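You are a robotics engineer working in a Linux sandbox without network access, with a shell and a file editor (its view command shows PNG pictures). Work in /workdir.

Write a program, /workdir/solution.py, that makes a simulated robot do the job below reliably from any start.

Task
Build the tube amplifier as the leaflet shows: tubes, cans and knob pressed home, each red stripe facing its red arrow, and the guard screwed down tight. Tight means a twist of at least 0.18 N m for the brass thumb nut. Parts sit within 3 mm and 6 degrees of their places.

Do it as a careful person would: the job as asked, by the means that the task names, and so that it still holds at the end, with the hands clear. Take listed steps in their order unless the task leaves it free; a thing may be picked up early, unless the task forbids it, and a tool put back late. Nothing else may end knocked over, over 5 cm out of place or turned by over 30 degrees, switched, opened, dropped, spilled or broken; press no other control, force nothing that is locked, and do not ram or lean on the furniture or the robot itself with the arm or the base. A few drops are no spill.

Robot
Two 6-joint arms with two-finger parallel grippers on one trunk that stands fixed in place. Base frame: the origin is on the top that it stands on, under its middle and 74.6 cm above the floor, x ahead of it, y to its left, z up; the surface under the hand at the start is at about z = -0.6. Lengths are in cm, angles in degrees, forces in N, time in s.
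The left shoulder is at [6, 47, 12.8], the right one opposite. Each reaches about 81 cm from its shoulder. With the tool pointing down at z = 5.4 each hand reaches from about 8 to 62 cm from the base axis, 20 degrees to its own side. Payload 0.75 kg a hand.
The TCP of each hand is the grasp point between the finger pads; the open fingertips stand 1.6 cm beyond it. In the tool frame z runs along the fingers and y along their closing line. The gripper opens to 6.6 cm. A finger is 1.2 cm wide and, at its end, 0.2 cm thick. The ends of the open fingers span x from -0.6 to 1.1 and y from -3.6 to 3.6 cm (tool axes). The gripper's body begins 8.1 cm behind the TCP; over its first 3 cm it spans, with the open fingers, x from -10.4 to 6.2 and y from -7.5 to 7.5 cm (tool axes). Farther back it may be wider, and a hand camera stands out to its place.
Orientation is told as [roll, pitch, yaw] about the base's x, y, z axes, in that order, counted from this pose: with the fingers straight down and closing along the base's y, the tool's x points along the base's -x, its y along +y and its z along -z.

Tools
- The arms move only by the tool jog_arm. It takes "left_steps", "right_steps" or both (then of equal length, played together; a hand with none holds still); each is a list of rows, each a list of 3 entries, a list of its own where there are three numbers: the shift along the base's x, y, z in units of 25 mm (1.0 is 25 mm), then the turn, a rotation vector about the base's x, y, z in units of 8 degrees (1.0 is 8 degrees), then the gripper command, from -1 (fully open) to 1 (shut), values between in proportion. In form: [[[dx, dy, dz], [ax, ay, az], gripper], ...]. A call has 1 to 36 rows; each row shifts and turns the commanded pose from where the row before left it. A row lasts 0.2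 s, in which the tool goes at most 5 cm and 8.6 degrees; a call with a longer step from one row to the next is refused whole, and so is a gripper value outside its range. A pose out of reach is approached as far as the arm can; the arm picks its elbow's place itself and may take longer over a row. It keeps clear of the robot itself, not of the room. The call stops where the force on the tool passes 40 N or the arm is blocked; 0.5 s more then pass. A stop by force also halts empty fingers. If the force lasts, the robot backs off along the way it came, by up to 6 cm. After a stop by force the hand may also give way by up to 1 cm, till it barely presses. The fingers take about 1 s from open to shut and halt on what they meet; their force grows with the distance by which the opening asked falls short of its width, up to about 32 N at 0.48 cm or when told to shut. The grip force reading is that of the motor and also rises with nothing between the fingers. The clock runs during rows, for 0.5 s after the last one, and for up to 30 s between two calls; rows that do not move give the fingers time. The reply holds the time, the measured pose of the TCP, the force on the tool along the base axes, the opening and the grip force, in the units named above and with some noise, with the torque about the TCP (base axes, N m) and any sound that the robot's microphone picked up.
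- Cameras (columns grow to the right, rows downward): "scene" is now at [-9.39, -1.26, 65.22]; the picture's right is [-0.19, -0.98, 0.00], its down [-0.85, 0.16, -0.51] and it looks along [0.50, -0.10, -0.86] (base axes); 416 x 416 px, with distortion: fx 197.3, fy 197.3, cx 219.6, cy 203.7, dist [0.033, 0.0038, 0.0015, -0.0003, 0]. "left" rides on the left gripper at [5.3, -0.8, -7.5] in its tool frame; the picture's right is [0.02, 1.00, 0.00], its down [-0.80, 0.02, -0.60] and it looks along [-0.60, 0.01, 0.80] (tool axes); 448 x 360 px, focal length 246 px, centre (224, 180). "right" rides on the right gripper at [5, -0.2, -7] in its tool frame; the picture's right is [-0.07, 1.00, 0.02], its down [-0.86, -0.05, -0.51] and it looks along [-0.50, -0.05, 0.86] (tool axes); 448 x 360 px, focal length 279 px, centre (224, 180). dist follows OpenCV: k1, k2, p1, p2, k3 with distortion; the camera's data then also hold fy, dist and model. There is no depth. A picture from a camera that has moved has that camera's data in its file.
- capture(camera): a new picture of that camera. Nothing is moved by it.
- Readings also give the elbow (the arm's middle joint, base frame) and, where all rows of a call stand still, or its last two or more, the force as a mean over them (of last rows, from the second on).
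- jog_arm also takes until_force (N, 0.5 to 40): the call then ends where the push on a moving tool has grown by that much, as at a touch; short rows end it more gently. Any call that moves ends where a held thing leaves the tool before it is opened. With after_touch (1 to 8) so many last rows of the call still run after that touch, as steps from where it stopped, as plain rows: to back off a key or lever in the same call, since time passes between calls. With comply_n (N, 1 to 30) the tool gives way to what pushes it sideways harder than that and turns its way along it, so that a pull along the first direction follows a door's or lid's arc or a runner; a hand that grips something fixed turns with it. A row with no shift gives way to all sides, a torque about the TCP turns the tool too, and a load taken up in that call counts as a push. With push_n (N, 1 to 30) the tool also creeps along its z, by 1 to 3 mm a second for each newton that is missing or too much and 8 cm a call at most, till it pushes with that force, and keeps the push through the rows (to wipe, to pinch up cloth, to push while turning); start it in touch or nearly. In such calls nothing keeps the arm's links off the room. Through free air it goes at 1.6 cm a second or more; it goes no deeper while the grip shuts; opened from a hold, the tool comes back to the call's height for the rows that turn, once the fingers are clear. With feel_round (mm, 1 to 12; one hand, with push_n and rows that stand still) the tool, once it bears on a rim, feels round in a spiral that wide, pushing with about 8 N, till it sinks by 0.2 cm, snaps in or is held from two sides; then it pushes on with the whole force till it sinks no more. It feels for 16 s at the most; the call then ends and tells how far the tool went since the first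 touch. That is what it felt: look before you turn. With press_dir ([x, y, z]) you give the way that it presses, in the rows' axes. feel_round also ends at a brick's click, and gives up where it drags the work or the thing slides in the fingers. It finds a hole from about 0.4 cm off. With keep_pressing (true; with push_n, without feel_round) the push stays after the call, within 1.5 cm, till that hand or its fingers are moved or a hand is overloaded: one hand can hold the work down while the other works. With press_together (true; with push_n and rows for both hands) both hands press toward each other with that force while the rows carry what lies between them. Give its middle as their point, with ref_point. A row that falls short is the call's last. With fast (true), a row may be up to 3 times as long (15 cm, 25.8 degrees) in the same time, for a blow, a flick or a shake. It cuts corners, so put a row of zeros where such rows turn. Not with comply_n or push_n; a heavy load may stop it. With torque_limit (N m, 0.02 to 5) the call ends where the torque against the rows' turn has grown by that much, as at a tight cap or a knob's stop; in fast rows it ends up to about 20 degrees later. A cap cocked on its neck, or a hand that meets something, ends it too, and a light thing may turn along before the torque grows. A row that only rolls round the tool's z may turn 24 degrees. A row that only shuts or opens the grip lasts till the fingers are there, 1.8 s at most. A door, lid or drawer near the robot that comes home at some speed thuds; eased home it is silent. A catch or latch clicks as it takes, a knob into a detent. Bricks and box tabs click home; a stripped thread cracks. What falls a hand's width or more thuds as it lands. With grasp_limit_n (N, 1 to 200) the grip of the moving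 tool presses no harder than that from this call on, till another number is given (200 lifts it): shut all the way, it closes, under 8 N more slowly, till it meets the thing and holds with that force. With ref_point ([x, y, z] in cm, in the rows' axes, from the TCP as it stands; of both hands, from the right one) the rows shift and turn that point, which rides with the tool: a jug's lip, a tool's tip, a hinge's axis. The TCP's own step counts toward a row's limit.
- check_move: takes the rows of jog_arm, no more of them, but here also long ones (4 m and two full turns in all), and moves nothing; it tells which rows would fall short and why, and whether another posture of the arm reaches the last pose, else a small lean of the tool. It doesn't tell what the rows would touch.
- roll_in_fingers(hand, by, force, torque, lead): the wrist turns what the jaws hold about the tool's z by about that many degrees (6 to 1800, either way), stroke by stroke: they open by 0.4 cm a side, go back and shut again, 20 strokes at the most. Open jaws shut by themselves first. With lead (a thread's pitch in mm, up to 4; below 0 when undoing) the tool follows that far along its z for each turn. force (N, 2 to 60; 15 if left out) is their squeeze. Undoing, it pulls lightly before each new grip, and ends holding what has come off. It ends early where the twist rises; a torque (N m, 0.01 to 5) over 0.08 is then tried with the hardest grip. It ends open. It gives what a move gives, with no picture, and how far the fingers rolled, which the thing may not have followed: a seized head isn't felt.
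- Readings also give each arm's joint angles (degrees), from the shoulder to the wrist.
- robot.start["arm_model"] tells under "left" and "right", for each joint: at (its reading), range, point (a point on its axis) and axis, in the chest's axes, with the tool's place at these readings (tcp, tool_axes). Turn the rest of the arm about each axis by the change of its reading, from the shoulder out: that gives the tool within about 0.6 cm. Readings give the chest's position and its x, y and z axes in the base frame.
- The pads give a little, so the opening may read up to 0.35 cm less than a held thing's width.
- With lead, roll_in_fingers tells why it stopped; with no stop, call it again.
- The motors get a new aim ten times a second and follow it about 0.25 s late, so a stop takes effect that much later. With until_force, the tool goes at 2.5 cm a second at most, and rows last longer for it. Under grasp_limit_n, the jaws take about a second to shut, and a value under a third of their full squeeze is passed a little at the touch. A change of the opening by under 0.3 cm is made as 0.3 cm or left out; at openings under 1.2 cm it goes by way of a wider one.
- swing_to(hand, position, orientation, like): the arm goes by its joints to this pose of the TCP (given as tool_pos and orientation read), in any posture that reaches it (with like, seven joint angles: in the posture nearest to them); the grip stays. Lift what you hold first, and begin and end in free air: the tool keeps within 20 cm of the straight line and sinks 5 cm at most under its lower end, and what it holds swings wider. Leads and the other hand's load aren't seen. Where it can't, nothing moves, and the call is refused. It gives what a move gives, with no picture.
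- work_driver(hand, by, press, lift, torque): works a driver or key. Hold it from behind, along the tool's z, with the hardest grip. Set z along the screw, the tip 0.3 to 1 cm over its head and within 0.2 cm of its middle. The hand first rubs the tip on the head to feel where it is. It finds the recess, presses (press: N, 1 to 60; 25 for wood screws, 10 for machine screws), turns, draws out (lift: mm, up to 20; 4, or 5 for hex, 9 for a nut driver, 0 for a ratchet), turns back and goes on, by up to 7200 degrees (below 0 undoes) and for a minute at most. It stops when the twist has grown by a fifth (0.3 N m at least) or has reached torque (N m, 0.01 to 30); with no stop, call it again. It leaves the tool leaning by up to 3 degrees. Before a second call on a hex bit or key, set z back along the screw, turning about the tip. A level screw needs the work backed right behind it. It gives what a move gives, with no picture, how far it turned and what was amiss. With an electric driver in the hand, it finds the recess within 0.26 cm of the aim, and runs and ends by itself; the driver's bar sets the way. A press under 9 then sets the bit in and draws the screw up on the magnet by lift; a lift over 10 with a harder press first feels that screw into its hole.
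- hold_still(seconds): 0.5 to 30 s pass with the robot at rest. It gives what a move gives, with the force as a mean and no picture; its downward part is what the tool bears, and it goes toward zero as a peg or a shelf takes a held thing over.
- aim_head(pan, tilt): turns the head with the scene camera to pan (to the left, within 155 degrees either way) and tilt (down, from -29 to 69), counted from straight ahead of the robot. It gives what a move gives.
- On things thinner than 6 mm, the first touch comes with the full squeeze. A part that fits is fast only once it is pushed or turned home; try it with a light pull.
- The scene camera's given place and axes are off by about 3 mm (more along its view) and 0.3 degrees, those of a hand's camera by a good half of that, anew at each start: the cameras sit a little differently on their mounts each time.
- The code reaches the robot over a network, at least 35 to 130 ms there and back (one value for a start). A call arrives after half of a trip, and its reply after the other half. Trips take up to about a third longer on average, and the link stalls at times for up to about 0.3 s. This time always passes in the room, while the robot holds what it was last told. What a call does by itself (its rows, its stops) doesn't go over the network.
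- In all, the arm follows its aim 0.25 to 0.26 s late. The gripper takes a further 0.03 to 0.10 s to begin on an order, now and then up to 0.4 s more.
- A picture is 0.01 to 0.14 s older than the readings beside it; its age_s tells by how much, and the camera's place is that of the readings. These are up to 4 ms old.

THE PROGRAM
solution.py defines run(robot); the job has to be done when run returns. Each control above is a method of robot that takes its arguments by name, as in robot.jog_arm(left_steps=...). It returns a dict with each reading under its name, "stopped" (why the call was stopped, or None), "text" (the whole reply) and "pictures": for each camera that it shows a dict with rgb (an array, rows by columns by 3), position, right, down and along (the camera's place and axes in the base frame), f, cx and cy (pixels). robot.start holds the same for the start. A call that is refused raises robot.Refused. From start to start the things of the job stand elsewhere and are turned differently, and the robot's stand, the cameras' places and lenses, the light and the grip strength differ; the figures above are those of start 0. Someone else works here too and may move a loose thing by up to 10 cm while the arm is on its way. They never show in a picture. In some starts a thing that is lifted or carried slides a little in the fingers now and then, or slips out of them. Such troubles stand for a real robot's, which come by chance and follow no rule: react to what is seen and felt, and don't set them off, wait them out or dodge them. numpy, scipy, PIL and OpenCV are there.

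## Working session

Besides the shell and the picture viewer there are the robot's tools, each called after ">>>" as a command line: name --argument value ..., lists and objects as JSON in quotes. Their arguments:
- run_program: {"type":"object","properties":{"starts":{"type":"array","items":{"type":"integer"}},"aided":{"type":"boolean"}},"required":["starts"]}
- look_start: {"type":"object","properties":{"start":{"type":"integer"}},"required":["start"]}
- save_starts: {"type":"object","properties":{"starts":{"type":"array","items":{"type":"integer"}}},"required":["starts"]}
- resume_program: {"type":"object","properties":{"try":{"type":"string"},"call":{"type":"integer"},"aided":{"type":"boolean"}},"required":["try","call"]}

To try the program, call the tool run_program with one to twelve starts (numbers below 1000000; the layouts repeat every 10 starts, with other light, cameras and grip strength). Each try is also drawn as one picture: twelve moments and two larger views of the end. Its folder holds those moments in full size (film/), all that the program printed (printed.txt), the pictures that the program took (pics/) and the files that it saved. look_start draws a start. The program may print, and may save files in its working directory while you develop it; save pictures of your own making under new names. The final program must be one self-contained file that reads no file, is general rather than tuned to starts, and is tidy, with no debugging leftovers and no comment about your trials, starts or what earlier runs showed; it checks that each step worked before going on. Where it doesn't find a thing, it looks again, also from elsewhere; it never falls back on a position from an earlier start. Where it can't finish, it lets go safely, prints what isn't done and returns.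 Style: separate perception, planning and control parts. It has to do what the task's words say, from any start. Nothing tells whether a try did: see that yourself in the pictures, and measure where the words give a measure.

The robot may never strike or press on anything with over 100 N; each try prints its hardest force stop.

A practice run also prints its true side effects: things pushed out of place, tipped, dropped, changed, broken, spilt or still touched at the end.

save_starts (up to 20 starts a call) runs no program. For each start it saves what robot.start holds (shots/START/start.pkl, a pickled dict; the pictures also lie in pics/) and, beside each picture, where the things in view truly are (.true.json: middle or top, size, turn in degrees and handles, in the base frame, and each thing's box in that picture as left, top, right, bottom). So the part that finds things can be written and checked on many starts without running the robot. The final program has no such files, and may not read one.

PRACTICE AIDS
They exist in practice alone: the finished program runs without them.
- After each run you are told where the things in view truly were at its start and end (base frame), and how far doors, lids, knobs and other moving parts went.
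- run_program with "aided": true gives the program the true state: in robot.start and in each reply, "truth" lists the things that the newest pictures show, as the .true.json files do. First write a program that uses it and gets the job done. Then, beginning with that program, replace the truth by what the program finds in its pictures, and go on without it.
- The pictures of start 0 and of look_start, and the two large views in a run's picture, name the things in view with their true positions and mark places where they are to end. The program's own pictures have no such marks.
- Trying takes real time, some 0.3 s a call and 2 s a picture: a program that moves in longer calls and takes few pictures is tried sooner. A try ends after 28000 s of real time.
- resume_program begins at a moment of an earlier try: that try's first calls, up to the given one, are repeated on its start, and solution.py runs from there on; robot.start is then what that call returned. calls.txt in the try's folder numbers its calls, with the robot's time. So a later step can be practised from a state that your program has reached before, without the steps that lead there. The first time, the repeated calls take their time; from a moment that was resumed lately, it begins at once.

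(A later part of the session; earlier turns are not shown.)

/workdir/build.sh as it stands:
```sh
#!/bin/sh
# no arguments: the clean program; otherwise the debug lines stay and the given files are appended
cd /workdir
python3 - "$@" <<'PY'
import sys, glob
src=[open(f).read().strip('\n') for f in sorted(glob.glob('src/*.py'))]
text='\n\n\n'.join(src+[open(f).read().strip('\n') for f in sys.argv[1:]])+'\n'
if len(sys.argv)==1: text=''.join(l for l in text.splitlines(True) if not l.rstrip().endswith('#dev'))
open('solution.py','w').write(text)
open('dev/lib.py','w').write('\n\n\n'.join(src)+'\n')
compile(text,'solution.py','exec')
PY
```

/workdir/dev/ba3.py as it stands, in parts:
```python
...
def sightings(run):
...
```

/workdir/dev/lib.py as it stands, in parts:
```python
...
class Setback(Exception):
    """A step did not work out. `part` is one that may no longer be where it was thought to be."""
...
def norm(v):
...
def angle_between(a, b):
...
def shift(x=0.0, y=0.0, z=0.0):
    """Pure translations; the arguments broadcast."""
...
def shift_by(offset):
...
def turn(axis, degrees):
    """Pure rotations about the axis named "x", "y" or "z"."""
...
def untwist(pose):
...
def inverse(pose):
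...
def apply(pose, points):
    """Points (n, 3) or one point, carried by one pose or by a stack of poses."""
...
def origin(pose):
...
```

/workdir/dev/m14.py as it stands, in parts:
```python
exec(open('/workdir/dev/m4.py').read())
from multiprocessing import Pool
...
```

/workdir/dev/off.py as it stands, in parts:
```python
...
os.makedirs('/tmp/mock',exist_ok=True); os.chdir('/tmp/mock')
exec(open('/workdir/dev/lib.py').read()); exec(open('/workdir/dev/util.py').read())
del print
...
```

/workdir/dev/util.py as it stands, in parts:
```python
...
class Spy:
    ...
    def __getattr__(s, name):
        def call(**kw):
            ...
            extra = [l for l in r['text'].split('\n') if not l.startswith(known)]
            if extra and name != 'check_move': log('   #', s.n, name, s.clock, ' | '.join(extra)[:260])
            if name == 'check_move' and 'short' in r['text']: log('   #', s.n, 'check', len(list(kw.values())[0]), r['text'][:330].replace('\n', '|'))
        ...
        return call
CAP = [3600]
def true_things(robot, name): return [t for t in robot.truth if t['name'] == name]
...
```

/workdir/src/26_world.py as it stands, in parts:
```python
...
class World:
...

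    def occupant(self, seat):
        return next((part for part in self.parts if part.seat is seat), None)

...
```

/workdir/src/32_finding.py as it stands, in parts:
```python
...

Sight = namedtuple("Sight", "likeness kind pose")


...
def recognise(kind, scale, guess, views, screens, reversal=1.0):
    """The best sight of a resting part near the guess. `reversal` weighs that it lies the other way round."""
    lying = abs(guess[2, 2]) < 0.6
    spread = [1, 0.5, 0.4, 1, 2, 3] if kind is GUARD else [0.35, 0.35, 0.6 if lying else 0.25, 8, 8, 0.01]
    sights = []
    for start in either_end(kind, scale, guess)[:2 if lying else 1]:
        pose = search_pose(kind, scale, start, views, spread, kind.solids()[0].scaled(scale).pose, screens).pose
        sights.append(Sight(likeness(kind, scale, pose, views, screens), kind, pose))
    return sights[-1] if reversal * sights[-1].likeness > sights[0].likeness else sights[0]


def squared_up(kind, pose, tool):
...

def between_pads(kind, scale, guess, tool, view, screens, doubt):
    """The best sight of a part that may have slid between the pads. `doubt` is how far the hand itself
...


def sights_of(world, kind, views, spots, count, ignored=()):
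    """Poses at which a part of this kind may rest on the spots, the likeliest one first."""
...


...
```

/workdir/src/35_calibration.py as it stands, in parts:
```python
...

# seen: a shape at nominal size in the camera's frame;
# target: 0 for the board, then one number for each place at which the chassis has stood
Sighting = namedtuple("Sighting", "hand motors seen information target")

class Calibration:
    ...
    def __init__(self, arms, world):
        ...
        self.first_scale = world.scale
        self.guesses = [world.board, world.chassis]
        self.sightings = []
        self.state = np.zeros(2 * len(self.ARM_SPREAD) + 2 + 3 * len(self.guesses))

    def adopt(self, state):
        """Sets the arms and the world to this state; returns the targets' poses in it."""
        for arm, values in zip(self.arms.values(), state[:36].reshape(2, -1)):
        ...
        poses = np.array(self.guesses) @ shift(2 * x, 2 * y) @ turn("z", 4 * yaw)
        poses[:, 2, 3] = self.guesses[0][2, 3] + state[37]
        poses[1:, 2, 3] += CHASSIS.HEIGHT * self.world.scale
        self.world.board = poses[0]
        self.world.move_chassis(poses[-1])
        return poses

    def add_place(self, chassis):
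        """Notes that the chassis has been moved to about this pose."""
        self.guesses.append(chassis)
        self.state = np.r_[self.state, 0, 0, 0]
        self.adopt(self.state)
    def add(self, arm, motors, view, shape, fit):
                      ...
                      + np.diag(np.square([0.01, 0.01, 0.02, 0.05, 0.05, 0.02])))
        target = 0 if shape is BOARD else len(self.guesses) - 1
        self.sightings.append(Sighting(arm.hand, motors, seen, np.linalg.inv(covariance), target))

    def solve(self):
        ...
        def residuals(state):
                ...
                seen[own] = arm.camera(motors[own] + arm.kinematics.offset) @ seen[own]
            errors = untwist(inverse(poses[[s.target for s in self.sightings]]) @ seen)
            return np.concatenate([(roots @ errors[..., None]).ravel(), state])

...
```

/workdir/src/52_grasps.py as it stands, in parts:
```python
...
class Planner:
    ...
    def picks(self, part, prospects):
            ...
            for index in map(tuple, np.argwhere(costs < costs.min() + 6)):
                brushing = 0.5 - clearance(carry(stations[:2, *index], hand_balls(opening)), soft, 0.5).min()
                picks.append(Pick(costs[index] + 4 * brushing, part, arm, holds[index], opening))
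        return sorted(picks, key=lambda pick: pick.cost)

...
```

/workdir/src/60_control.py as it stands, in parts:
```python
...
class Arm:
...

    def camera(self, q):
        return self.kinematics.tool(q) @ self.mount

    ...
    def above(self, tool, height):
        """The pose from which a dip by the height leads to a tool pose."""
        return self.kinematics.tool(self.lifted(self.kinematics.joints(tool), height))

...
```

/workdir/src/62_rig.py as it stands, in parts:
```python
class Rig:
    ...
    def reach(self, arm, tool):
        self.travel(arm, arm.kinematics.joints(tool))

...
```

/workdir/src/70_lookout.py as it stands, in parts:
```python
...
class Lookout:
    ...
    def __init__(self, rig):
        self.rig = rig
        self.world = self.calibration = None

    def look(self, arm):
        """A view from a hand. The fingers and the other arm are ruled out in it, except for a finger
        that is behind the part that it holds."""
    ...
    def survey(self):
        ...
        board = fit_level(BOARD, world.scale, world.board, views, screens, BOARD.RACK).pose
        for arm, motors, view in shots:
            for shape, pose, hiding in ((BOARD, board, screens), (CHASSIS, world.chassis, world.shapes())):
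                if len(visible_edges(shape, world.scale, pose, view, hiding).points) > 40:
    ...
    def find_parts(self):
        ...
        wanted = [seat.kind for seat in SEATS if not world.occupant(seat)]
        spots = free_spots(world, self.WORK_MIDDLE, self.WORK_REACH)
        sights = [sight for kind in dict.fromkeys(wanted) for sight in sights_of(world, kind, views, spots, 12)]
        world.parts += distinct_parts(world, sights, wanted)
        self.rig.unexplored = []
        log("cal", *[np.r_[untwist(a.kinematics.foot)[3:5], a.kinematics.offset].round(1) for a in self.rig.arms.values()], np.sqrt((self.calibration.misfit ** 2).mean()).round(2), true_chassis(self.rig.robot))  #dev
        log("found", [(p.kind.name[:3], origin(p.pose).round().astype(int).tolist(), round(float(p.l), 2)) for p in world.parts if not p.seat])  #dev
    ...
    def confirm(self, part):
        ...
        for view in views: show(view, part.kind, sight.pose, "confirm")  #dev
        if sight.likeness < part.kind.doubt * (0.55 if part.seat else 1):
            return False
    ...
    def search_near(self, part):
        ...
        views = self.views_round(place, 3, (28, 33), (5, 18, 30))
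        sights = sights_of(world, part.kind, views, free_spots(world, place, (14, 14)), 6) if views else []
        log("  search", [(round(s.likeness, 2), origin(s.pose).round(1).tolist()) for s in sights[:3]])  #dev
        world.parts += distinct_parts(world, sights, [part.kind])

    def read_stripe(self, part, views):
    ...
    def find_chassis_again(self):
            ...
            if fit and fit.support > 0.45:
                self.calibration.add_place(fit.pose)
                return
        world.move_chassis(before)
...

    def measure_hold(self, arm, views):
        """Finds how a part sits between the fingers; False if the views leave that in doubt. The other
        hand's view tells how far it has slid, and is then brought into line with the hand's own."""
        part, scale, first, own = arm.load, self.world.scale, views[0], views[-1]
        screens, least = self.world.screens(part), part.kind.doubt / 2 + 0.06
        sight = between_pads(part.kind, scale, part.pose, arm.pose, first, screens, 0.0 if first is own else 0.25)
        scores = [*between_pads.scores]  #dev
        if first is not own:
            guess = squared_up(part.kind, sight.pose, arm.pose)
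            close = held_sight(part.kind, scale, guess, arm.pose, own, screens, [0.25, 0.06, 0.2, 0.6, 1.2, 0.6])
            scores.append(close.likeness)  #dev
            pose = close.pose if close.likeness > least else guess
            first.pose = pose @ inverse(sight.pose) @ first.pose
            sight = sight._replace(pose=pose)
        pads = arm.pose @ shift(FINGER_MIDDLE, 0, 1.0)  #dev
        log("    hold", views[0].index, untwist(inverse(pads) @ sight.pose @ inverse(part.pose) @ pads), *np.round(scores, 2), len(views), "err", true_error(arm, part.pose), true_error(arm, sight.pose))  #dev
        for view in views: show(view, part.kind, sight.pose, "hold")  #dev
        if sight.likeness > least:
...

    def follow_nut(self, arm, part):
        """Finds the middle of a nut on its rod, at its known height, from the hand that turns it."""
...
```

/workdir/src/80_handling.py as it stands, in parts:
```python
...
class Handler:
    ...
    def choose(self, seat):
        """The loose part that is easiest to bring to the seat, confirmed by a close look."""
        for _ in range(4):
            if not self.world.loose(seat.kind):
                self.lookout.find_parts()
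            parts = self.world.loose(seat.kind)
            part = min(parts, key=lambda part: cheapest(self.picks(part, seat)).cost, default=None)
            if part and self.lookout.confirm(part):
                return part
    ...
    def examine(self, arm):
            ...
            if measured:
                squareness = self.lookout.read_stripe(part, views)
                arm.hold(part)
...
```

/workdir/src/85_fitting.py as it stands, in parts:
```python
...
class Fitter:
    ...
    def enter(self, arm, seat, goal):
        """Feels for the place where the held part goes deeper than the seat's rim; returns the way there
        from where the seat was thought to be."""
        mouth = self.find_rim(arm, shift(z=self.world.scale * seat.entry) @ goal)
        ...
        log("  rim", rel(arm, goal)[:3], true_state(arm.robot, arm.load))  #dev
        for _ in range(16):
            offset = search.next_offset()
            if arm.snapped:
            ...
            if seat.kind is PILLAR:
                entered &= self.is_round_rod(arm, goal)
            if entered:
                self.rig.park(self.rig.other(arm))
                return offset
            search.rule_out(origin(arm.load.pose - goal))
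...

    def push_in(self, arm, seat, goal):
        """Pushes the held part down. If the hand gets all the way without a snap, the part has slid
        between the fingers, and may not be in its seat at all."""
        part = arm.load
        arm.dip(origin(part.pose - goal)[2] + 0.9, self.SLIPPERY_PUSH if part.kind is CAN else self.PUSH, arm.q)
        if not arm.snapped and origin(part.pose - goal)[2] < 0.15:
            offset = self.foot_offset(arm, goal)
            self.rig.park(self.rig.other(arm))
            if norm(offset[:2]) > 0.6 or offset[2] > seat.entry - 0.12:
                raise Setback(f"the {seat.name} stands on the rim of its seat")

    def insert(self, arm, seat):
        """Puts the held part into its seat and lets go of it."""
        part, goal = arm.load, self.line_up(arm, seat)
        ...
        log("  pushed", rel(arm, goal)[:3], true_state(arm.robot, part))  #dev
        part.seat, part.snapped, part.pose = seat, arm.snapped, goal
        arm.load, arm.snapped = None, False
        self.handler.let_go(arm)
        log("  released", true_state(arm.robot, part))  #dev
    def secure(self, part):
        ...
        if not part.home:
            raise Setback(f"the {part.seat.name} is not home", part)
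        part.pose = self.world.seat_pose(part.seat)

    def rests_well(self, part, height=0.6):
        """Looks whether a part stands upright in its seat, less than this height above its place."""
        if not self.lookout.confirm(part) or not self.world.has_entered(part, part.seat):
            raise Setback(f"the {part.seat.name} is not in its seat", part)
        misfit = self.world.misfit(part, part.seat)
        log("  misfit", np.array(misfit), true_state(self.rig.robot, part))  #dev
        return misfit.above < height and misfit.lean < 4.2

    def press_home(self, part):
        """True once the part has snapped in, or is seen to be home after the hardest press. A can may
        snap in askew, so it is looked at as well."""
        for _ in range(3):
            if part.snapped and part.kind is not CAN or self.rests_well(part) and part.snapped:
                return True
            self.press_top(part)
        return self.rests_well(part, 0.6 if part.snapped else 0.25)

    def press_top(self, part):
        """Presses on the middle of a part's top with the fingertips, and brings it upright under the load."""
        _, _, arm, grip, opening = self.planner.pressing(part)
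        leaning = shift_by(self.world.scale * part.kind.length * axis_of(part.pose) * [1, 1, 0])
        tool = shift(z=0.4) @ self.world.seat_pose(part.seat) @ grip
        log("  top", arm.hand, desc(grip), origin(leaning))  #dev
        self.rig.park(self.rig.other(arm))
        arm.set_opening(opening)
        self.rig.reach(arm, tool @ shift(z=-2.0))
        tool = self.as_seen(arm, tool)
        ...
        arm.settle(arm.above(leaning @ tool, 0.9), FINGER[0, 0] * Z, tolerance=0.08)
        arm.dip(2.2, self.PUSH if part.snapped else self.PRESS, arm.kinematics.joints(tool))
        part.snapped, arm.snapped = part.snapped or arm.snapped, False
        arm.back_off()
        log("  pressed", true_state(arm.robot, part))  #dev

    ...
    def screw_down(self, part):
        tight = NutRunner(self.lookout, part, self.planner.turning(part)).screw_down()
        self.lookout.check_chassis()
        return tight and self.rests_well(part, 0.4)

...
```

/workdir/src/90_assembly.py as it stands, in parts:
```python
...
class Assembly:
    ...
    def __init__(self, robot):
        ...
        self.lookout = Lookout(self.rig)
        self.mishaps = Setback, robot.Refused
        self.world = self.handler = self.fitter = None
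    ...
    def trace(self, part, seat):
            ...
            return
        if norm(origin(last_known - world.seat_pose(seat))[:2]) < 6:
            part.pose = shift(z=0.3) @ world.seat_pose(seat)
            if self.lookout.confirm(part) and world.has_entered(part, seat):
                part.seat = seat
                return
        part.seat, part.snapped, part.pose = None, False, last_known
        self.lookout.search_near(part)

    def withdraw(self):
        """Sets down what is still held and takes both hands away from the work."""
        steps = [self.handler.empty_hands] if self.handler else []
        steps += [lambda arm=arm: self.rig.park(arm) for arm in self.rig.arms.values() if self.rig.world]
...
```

```bash
cd /workdir; cat > /tmp/e.py <<'E'
import sys; sys.path.insert(0,'/workdir/dev'); from ed import *
# ---- hold measure
cut('src/32_finding.py','def between_pads(','def sights_of(','''def shows(sight):
    """Whether a held part, much of which the fingers hide, is borne out by a sight of it."""
    return sight.likeness > sight.kind.doubt / 2 + 0.06


def sight_hold(kind, scale, start, tool, views, screens, spread):
    """How a part that is near the start pose sits between the pads. The last view is the hand's own. One
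    before it is the other hand's, which knows less well where the pads are but shows a slide better."""
    sights = [held_sight(kind, scale, start, tool, view, screens, np.hypot(spread, np.repeat([0.25, 0.75], 3)))
              for view in views[:-1]]
    if sights and shows(sights[0]):
        start, spread = squared_up(kind, sights[0].pose, tool), [0.25, 0.06, 0.2, 0.6, 1.2, 0.6]
    sights.append(held_sight(kind, scale, start, tool, views[-1], screens, spread))
    return Hold(np.mean([sight.likeness for sight in sights]), sights[-1].pose if shows(sights[-1]) else start, sights)


def between_pads(kind, scale, guess, tool, views, screens):
    """The likeliest hold of a part that may have slid between the pads."""
    pads = tool @ shift(FINGER_MIDDLE, 0, 1.0)
    steady = sight_hold(kind, scale, guess, tool, views, screens, [0.15, 0.06, 0.15, 0.6, 2, 0.6])
    ways, leans = grid([-1, 0, 1] if kind.slender else [0], [-13, 0, 13])
    slid = max((sight_hold(kind, scale, start, tool, views, screens, [0.35, 0.08, 0.35, 0.8, 6, 0.8])
                for start in pads @ turn("y", leans) @ inverse(pads) @ guess @ shift(z=ways)),
               key=lambda hold: hold.likeness)
    between_pads.scores = [s.likeness for s in steady.sights + slid.sights]  #dev
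    return slid if slid.likeness > 1.3 * steady.likeness + (0.1 if len(views) > 1 else 0.25) else steady


''')
sub('src/32_finding.py','Sight = namedtuple("Sight", "likeness kind pose")','Sight = namedtuple("Sight", "likeness kind pose")\nHold = namedtuple("Hold", "likeness pose sights")',
'''    """The best sight of a resting part near the guess. `reversal` weighs that it lies the other way round."""
    lying = abs(guess[2, 2]) < 0.6
    spread = [1, 0.5, 0.4, 1, 2, 3] if kind is GUARD else [0.35, 0.35, 0.6 if lying else 0.25, 8, 8, 0.01]
''','''    """The best sight of a resting part near the guess. `reversal` weighs that it lies the other way round.
    Of a standing pillar little but the top shows, so it is taken to be upright."""
    lying = abs(guess[2, 2]) < 0.6
    if kind is GUARD:
        spread = [1, 0.5, 0.4, 1, 2, 3]
    elif kind is PILLAR and not lying:
        spread = [0.5, 0.5, 0.2, 0.7, 0.7, 0.01]
    else:
        spread = [0.35, 0.35, 0.6 if lying else 0.25, 8, 8, 0.01]
''')
open('/workdir/src/32_finding.py','a').write('''

def parts_on(world, wanted, views, spots, count):
    """The wanted parts, as far as they rest on the spots. For a kind that is not seen plainly, many more
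    places are tried."""
    sights = []
    for places in (count, 5 * count):
        plain = [part.kind for part in distinct_parts(world, [s for s in sights if s.likeness > 1.8 * s.kind.doubt], wanted)]
        for kind in dict.fromkeys(wanted):
            if plain.count(kind) < wanted.count(kind):
                sights += sights_of(world, kind, views, spots, places)
    return distinct_parts(world, sights, wanted)
''')
cut('src/70_lookout.py','    def measure_hold(','    def follow_nut(','''    def measure_hold(self, arm, views):
        """Finds how a part sits between the fingers. Returns the views that showed it, brought into line
        with each other."""
        part = arm.load
        hold = between_pads(part.kind, self.world.scale, part.pose, arm.pose, views, self.world.screens(part))
        telling = {view: sight for view, sight in zip(views, hold.sights) if shows(sight)}
        for view, sight in telling.items():
            view.pose = hold.pose @ inverse(sight.pose) @ view.pose
        pads = arm.pose @ shift(FINGER_MIDDLE, 0, 1.0)  #dev
        log("    hold", views[0].index, untwist(inverse(pads) @ hold.pose @ inverse(part.pose) @ pads), *np.round(between_pads.scores, 2), len(views), "err", true_error(arm, part.pose), true_error(arm, hold.pose))  #dev
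        for view in views: show(view, part.kind, hold.pose, "hold")  #dev
        if telling:
            part.pose = hold.pose
            arm.hold(part)
        return list(telling)

''')
sub('src/70_lookout.py','''        spots = free_spots(world, self.WORK_MIDDLE, self.WORK_REACH)
        sights = [sight for kind in dict.fromkeys(wanted) for sight in sights_of(world, kind, views, spots, 12)]
        world.parts += distinct_parts(world, sights, wanted)
        self.rig.unexplored = []
''','''        world.parts += parts_on(world, wanted, views, free_spots(world, self.WORK_MIDDLE, self.WORK_REACH), 12)
        self.rig.unexplored, self.outdated = [], False
''','''        sights = sights_of(world, part.kind, views, free_spots(world, place, (14, 14)), 6) if views else []
        log("  search", [(round(s.likeness, 2), origin(s.pose).round(1).tolist()) for s in sights[:3]])  #dev
        world.parts += distinct_parts(world, sights, [part.kind])
''','''        if views:
            world.parts += parts_on(world, [part.kind], views, free_spots(world, place, (14, 14)), 6)
        log("  search", [(round(float(p.l), 2), origin(p.pose).round(1).tolist()) for p in world.loose(part.kind)])  #dev
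''','''        self.world = self.calibration = None

''','''        self.world = self.calibration = None
        self.outdated = False     # the whole board may have moved since the last survey

''','''        for arm, motors, view in shots:
            for shape, pose, hiding''','''        self.calibration.add_place(BOARD, board)
        for arm, motors, view in shots:
            for shape, pose, hiding''','''                self.calibration.add_place(fit.pose)
''','''                self.calibration.add_place(CHASSIS, fit.pose)
                self.outdated |= norm(origin(fit.pose - before)) > 0.7
''','''        if sight.likeness < part.kind.doubt * (0.55 if part.seat else 1):''','''        if sight.likeness < min(part.kind.doubt, 0.2 if part.seat else 1):''')
sub('src/35_calibration.py','''# seen: a shape at nominal size in the camera's frame;
# target: 0 for the board, then one number for each place at which the chassis has stood
Sighting = namedtuple("Sighting", "hand motors seen information target")''','''# seen: a shape at nominal size in the camera's frame; place: the number of the place at which it stood
Sighting = namedtuple("Sighting", "hand motors seen information place")''',
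'''        self.guesses = [world.board, world.chassis]
''','''        self.shapes, self.guesses = [BOARD, CHASSIS], [world.board, world.chassis]
''',"returns the targets' poses in it","returns the poses of all places in it",
'''        poses[:, 2, 3] = self.guesses[0][2, 3] + state[37]
        poses[1:, 2, 3] += CHASSIS.HEIGHT * self.world.scale
        self.world.board = poses[0]
        self.world.move_chassis(poses[-1])
        return poses

    def add_place(self, chassis):
        """Notes that the chassis has been moved to about this pose."""
        self.guesses.append(chassis)
''','''        heights = np.array([CHASSIS.HEIGHT * (shape is CHASSIS) for shape in self.shapes])
        poses[:, 2, 3] = self.guesses[0][2, 3] + state[37] + self.world.scale * heights
        self.world.board = poses[self.place_of(BOARD)]
        self.world.move_chassis(poses[self.place_of(CHASSIS)])
        return poses

    def place_of(self, shape):
        return max(place for place, other in enumerate(self.shapes) if other is shape)

    def add_place(self, shape, pose):
        """Notes that the board or the chassis may have been moved, and is now at about this pose."""
        self.shapes.append(shape)
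        self.guesses.append(pose)
''','''        target = 0 if shape is BOARD else len(self.guesses) - 1
        self.sightings.append(Sighting(arm.hand, motors, seen, np.linalg.inv(covariance), target))''','''        self.sightings.append(Sighting(arm.hand, motors, seen, np.linalg.inv(covariance), self.place_of(shape)))''','s.target','s.place')
sub('src/80_handling.py','if not self.world.loose(seat.kind):','if self.lookout.outdated or not self.world.loose(seat.kind):',
'''        """The loose part that is easiest to bring to the seat, confirmed by a close look."""
''','''        """The loose part that is easiest to bring to the seat, confirmed by a close look. One that is in
        the way on the chassis comes first."""
        def rank(part):
            return not self.world.is_on_chassis(part), cheapest(self.picks(part, seat)).cost

''','''            parts = self.world.loose(seat.kind)
            part = min(parts, key=lambda part: cheapest(self.picks(part, seat)).cost, default=None)
''','''            part = min(self.world.loose(seat.kind), key=rank, default=None)
''','self.lookout.read_stripe(part, views)','self.lookout.read_stripe(part, {*measured, views[-1]})')
sub('src/26_world.py','''    def occupant(self, seat):''','''    def is_on_chassis(self, part):
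        return self.placed([CHASSIS.body()], self.chassis)[0].distance(origin(part.pose) - 3.5 * Z) < 0

    def occupant(self, seat):''')
sub('src/52_grasps.py','''                brushing = 0.5 - clearance(carry(stations[:2, *index], hand_balls(opening)), soft, 0.5).min()
                picks.append(Pick(costs[index] + 4 * brushing, part, arm, holds[index], opening))
''','''                balls = carry(stations[:2, *index], hand_balls(opening))
                shut = carry(tools[index], finger_balls(grips.widths.max()))
                brushing = 0.5 - clearance(balls, soft, 0.5).min()
                scraping = 0.15 - min(clearance(balls, firm, 0.15).min(), clearance(shut, firm, 0.15))
                picks.append(Pick(costs[index] + 4 * brushing + 15 * scraping, part, arm, holds[index], opening))
''')
sub('src/60_control.py','''    def camera(self, q):''','''    def posture(self, tool):
        """The joint angles for a tool pose."""
        q = self.kinematics.joints(tool)
        if not np.isfinite(q).all():
            raise Setback(f"the {self.hand} arm cannot reach its goal")
        return q

    def camera(self, q):''','self.lifted(self.kinematics.joints(tool), height)','self.lifted(self.posture(tool), height)')
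sub('src/62_rig.py','self.travel(arm, arm.kinematics.joints(tool))','self.travel(arm, arm.posture(tool))')
sub('src/85_fitting.py','''        for _ in range(16):
            offset = search.next_offset()''','''        for touches in range(1, 17):
            offset = search.next_offset()''','''                entered &= self.is_round_rod(arm, goal)
''','''                entered &= self.is_round_rod(arm, goal)
            elif not entered and (seat.kind is CAN or touches % 4 == 0):
                self.foot_offset(arm, goal)
''','''        """Feels for the place where the held part goes deeper than the seat's rim; returns the way there
        from where the seat was thought to be."""''','''        """Feels for the place where the held part goes deeper than the seat's rim; returns the way there
        from where the seat was thought to be. A touch may turn the part between the fingers, a can most of all."""''')
cut('src/85_fitting.py','    def push_in(','    def insert(','''    def push_in(self, arm, seat, goal):
        """Pushes the held part down. Without a snap it may have slid between the fingers instead, so it is
        looked at before they let go."""
        part = arm.load
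        arm.dip(origin(part.pose - goal)[2] + 0.9, self.SLIPPERY_PUSH if part.kind is CAN else self.PUSH, arm.q)
        if not arm.snapped:
            offset = self.foot_offset(arm, goal)
            self.rig.park(self.rig.other(arm))
            amiss = norm(offset[:2]) > 0.55 or offset[2] > seat.entry - 0.08 or angle_between(axis_of(part.pose), Z) > 9
            if amiss and not arm.snapped:
                raise Setback(f"the {seat.name} stands on the rim of its seat")

''')
sub('src/85_fitting.py','''        part.seat, part.snapped, part.pose = seat, arm.snapped, goal
        arm.load, arm.snapped = None, False
''','''        part.seat, part.snapped, part.pose = seat, False, goal
        arm.load = None
''','is not home", part)','is not home")','arm.kinematics.joints(tool))\n        part.snapped, arm.snapped = part.snapped or arm.snapped, False\n        arm.back_off()\n','''arm.posture(tool))
        height = origin(arm.pose - tool)[2] + 0.4
        part.pose = shift(z=height) @ self.world.seat_pose(part.seat)
        arm.back_off()
        log("  height", round(height, 2))  #dev
        if height < -0.6:
            raise Setback(f"the {part.seat.name} was not felt in its seat", part)
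''','''        tight = NutRunner(self.lookout, part, self.planner.turning(part)).screw_down()
''','''        tight = NutRunner(self.lookout, part, self.planner.turning(part)).screw_down()
        part.pose = self.world.seat_pose(part.seat)
''')
cut('src/85_fitting.py','    def rests_well(','    def press_top(','''    def rests_well(self, part, height=0.6):
        """Looks whether a part stands upright in its seat, less than this height above its place. Where
        glass does not show against the chassis, what was last felt of it counts."""
        seen = self.lookout.confirm(part)
        if not (seen or part.kind.wires) or not self.world.has_entered(part, part.seat):
            raise Setback(f"the {part.seat.name} is not in its seat", part)
        misfit = self.world.misfit(part, part.seat)
        log("  misfit", np.array(misfit), true_state(self.rig.robot, part))  #dev
        return misfit.above < height and misfit.lean < 4.2

    def has_snapped(self, part):
        """Whether the part that is being fitted has been heard to snap in by now."""
        for arm in self.rig.arms.values():
            part.snapped, arm.snapped = part.snapped or arm.snapped, False
        return part.snapped

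    def press_home(self, part):
        """True once the part has snapped in, or is found to be home after the hardest presses. A can may
        snap in askew, so it is looked at as well."""
        for _ in range(3):
            if self.has_snapped(part) and part.kind is not CAN or self.rests_well(part) and part.snapped:
                return True
            self.press_top(part)
        return self.rests_well(part, 0.6 if self.has_snapped(part) else 0.25)

''')
cut('src/90_assembly.py','        if norm(origin(last_known','    def withdraw(','''        if norm(origin(last_known - world.seat_pose(seat))[:2]) < 6:
            part.seat, part.pose = seat, shift(z=0.3) @ world.seat_pose(seat)
            if self.lookout.confirm(part) and world.has_entered(part, seat):
                return
            part.seat, part.snapped = None, False
            if self.lookout.confirm(part):
                return
        part.seat, part.pose = None, last_known
        self.lookout.search_near(part)

''')
sub('src/90_assembly.py','self.mishaps = Setback, robot.Refused','self.mishaps = Setback, robot.Refused, ValueError     # the last: geometry that has no solution')
sub('dev/util.py',"            if extra and name","            if 'snap' in str(r.get('heard')) or 'heard: snap' in r['text']: log('   # snap', s.n, name, r.get('heard'))\n            if extra and name")
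E
python3 /tmp/e.py && ./build.sh dev/util.py dev/e13.py && cat > dev/m17.py <<'E'
exec(open('/workdir/dev/m14.py').read())
def case2(c):
    cv2.setNumThreads(1)
    kind,sc,pose,tool,views,scr=setup(*c); pads=tool@shift(.3,0,1); rng=np.random.default_rng(c[1]); out=[]
    ends=sc*(kind.leads() if kind is GUARD else np.outer([0,kind.length],Z))
    for fake in (0,5,18):
        g=pose if not fake else pads@turn('y',rng.choice([-1,1])*fake*(1 if fake==5 else rng.uniform(.3,1)))@inverse(pads)@pose@shift(z=rng.uniform(-1,1)*bool(kind.slender)*(fake>5))
        h=between_pads(kind,sc,g,tool,views,scr)
        out.append((c,kind.name,fake,any(map(shows,h.sights)),norm(apply(g,ends)-apply(pose,ends)).max(),norm(apply(h.pose,ends)-apply(pose,ends)).max(),np.round(between_pads.scores,2)))
    return out
with Pool(2) as p: R=sum(p.map(case2,list(good()),4),[])
pickle.dump(R,open('/tmp/slides2.pkl','wb'))
for n in K:
    for fake in (0,5,18):
        r=[x for x in R if x[1]==n and x[2]==fake]; m=np.array([x[5] for x in r if x[3]])
        print(n,fake,len(r),'measured',len(m),'before',np.median([x[4] for x in r]).round(2),'after',np.percentile(m,[50,90,100]).round(2),'>.5:',(m>.5).sum())
for x in R:
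    if x[2]==0 and x[3] and x[5]>.5: print(x)
E
time python3 dev/m17.py
```

```text
can 0 60 measured 53 before 0.0 after [0.13 0.23 0.37] >.5: 0
can 5 60 measured 50 before 0.31 after [0.2  0.3  0.35] >.5: 0
can 18 60 measured 52 before 0.87 after [0.18 0.34 0.4 ] >.5: 0
large tube 0 64 measured 62 before 0.0 after [0.22 0.39 0.7 ] >.5: 2
large tube 5 64 measured 64 before 0.47 after [0.28 0.44 0.7 ] >.5: 4
large tube 18 64 measured 64 before 1.27 after [0.33 0.57 1.48] >.5: 12
small tube 0 54 measured 50 before 0.0 after [0.18 0.32 0.4 ] >.5: 0
small tube 5 54 measured 51 before 0.3 after [0.3  0.46 0.52] >.5: 2
small tube 18 54 measured 51 before 0.85 after [0.31 0.67 3.01] >.5: 14
pillar 0 41 measured 41 before 0.0 after [0.14 0.28 0.33] >.5: 0
pillar 5 41 measured 41 before 0.61 after [0.25 0.38 1.02] >.5: 4
pillar 18 41 measured 41 before 1.4 after [0.24 1.11 1.62] >.5: 9
knob 0 20 measured 15 before 0.0 after [0.04 0.08 0.15] >.5: 0
knob 5 20 measured 15 before 0.08 after [0.12 0.19 0.22] >.5: 0
knob 18 20 measured 14 before 0.2 after [0.17 0.33 0.34] >.5: 0
thumb nut 0 24 measured 17 before 0.0 after [0.1  0.46 0.48] >.5: 0
thumb nut 5 24 measured 15 before 0.09 after [0.14 0.43 0.48] >.5: 0
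thumb nut 18 24 measured 15 before 0.21 after [0.28 0.44 0.48] >.5: 0
guard 0 15 measured 13 before 0.0 after [0.04 0.11 0.15] >.5: 0
guard 5 15 measured 13 before 0.92 after [0.07 0.19 0.38] >.5: 0
guard 18 15 measured 13 before 1.86 after [0.12 0.47 0.59] >.5: 1
(('028_start42', 90, 2), 'large tube', 0, True, np.float64(0.0), np.float64(0.7041488367051569), array([0.12, 0.19, 1.13, 0.58]))
(('028_start58', 81, 2), 'large tube', 0, True, np.float64(0.0), np.float64(0.5793134144267787), array([0.6 , 0.19, 0.91, 0.2 ]))
real	4m37.900s
user	9m8.476s
sys	0m0.490s
```

```bash
cd /workdir; cat > /tmp/e.py <<'E'
import sys; sys.path.insert(0,'/workdir/dev'); from ed import *
sub('src/90_assembly.py','''            if self.lookout.confirm(part) and world.has_entered(part, seat):
                return
            part.seat, part.snapped = None, False
            if self.lookout.confirm(part):
                return
''','''            if self.lookout.confirm(part):
                part.seat = seat if world.has_entered(part, seat) else None
                return
''')
sub('dev/util.py','CAP = [3600]','CAP = [4000]')
E
python3 /tmp/e.py; ./build.sh dev/util.py dev/e13.py; time python3 dev/mock.py 4 2>&1 | tail -12 | cut -c1-200; cat > dev/m16.py <<'E'
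exec(open('/workdir/dev/off.py').read())
run='028_start33'
A=load(run,137); W=A.world
views=[V(run,k) for k in (135,136,137)]
t=time.time()
for p in parts_on(W,[PILLAR],views,free_spots(W,[40,-2,2],(14,14)),6): print(p.l,landmarks(PILLAR,W.scale,p.pose)[0],axis_of(p.pose),time.time()-t)
A=load(run,126); W=A.world; p=min(W.loose(PILLAR),key=lambda p:norm(origin(p.pose)-[39,-2,0]))
s=recognise(PILLAR,W.scale,p.pose,[V(run,126),V(run,127)],W.screens(p)); print(s.likeness,origin(p.pose),origin(s.pose),axis_of(s.pose))
E
python3 dev/m16.py
```

```text
4: caP5.6H.H... caP6.6H.H... laP5.2H.H... laP5.3H.H..... smP5.4H.H... smP5.6H.H... knP0.5... piP1.4.. piP0.8.. guP1.7.. thP3.0DP1.0..S['left', '270.0', '0'] thP2.6..S['left', '75.0', '7'] | 1202 1943 
0.4664263152454688 [46.89 -2.27  1.23] [-0.99 -0.11  0.04] 9.857957601547241
0.67447812823048 [38.92 -2.05  0.39] [39.53 -1.62  0.44] [ 0.11 -0.09  0.99]
real	1m41.342s
user	1m41.003s
sys	0m0.146s
```

```bash
cd /workdir; sed -n '/^def fit_shape/,/^def colour_gains/p' src/30_vision.py; cat > dev/m16.py <<'E'
exec(open('/workdir/dev/off.py').read())
run='028_start33'
A=load(run,126); W=A.world; p=min(W.loose(PILLAR),key=lambda p:norm(origin(p.pose)-[39,-2,0])); print(axis_of(p.pose))
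for g in (p.pose,shift_by(origin(p.pose)),shift(39.6,-2.5,.35),shift(40,-2,.35)):
    s=recognise(PILLAR,W.scale,g,[V(run,126),V(run,127)],W.screens(p)); print(s.likeness,origin(g),origin(s.pose),axis_of(s.pose))
E
python3 dev/m16.py
```

```text
def fit_shape(shape, scale, guess, views, spread, reaches=(6, 4, 3, 2), screens=(), start=None, pivot=np.eye(4)):
    """The pose near the guess at which the shape's edges lie on those of the pictures.

    `spread` is how far the guess may be off, along and about the axes of `pivot`, a pose in the shape.
    """
    pose = guess if start is None else start
    prior = np.diag(1.0 / np.square(spread))
    for reach in reaches:
        rows, offsets, found = [], [], []
        for view in views:
            edges = visible_edges(shape, scale, pose, view, screens)
            pixels, normals = view.normals(pose, edges)
            offset, strength = nearest_edges(view, pixels, normals, edges.colour, reach)
            nudged = view.pixels(apply(pose @ pivot @ twist(1e-3 * np.eye(6)) @ inverse(pivot), edges.points))
            rows.append(dot(nudged - pixels, normals).T / 1e-3)
            offsets.append(offset)
            found.append(strength > 2.5)
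        rows, offsets, found = map(np.concatenate, (rows, offsets, found))
        drift, step = untwist(inverse(guess @ pivot) @ pose @ pivot), np.zeros(6)
        for tolerance in reach * np.array([1.0, 0.6, 0.4, 0.25, 0.2]):
            weights = found / (1 + ((offsets - rows @ step) / tolerance) ** 2) / (2.5 * tolerance) ** 2
            information = rows.T @ (rows * weights[:, None])
            step = np.linalg.solve(information + prior, rows.T @ (weights * offsets) - prior @ drift)
        pose = pose @ pivot @ twist(step) @ inverse(pivot)
    agreeing = found & (np.abs(offsets - rows @ step) < 0.8)
    return Fit(pose, information, agreeing.sum() / max(len(agreeing), 1), len(agreeing))


def colour_gains(view, scale, chassis):
[ 0.11 -0.09  0.99]
0.67447812823048 [38.92 -2.05  0.39] [39.53 -1.62  0.44] [ 0.11 -0.09  0.99]
0.0 [38.92 -2.05  0.39] [39.2  -2.26  0.37] [0.   0.01 1.  ]
1.171736828431756 [39.6  -2.5   0.35] [40.6  -2.61  0.34] [0. 0. 1.]
1.1721078016808106 [40.   -2.    0.35] [40.6  -2.61  0.34] [0. 0. 1.]
```

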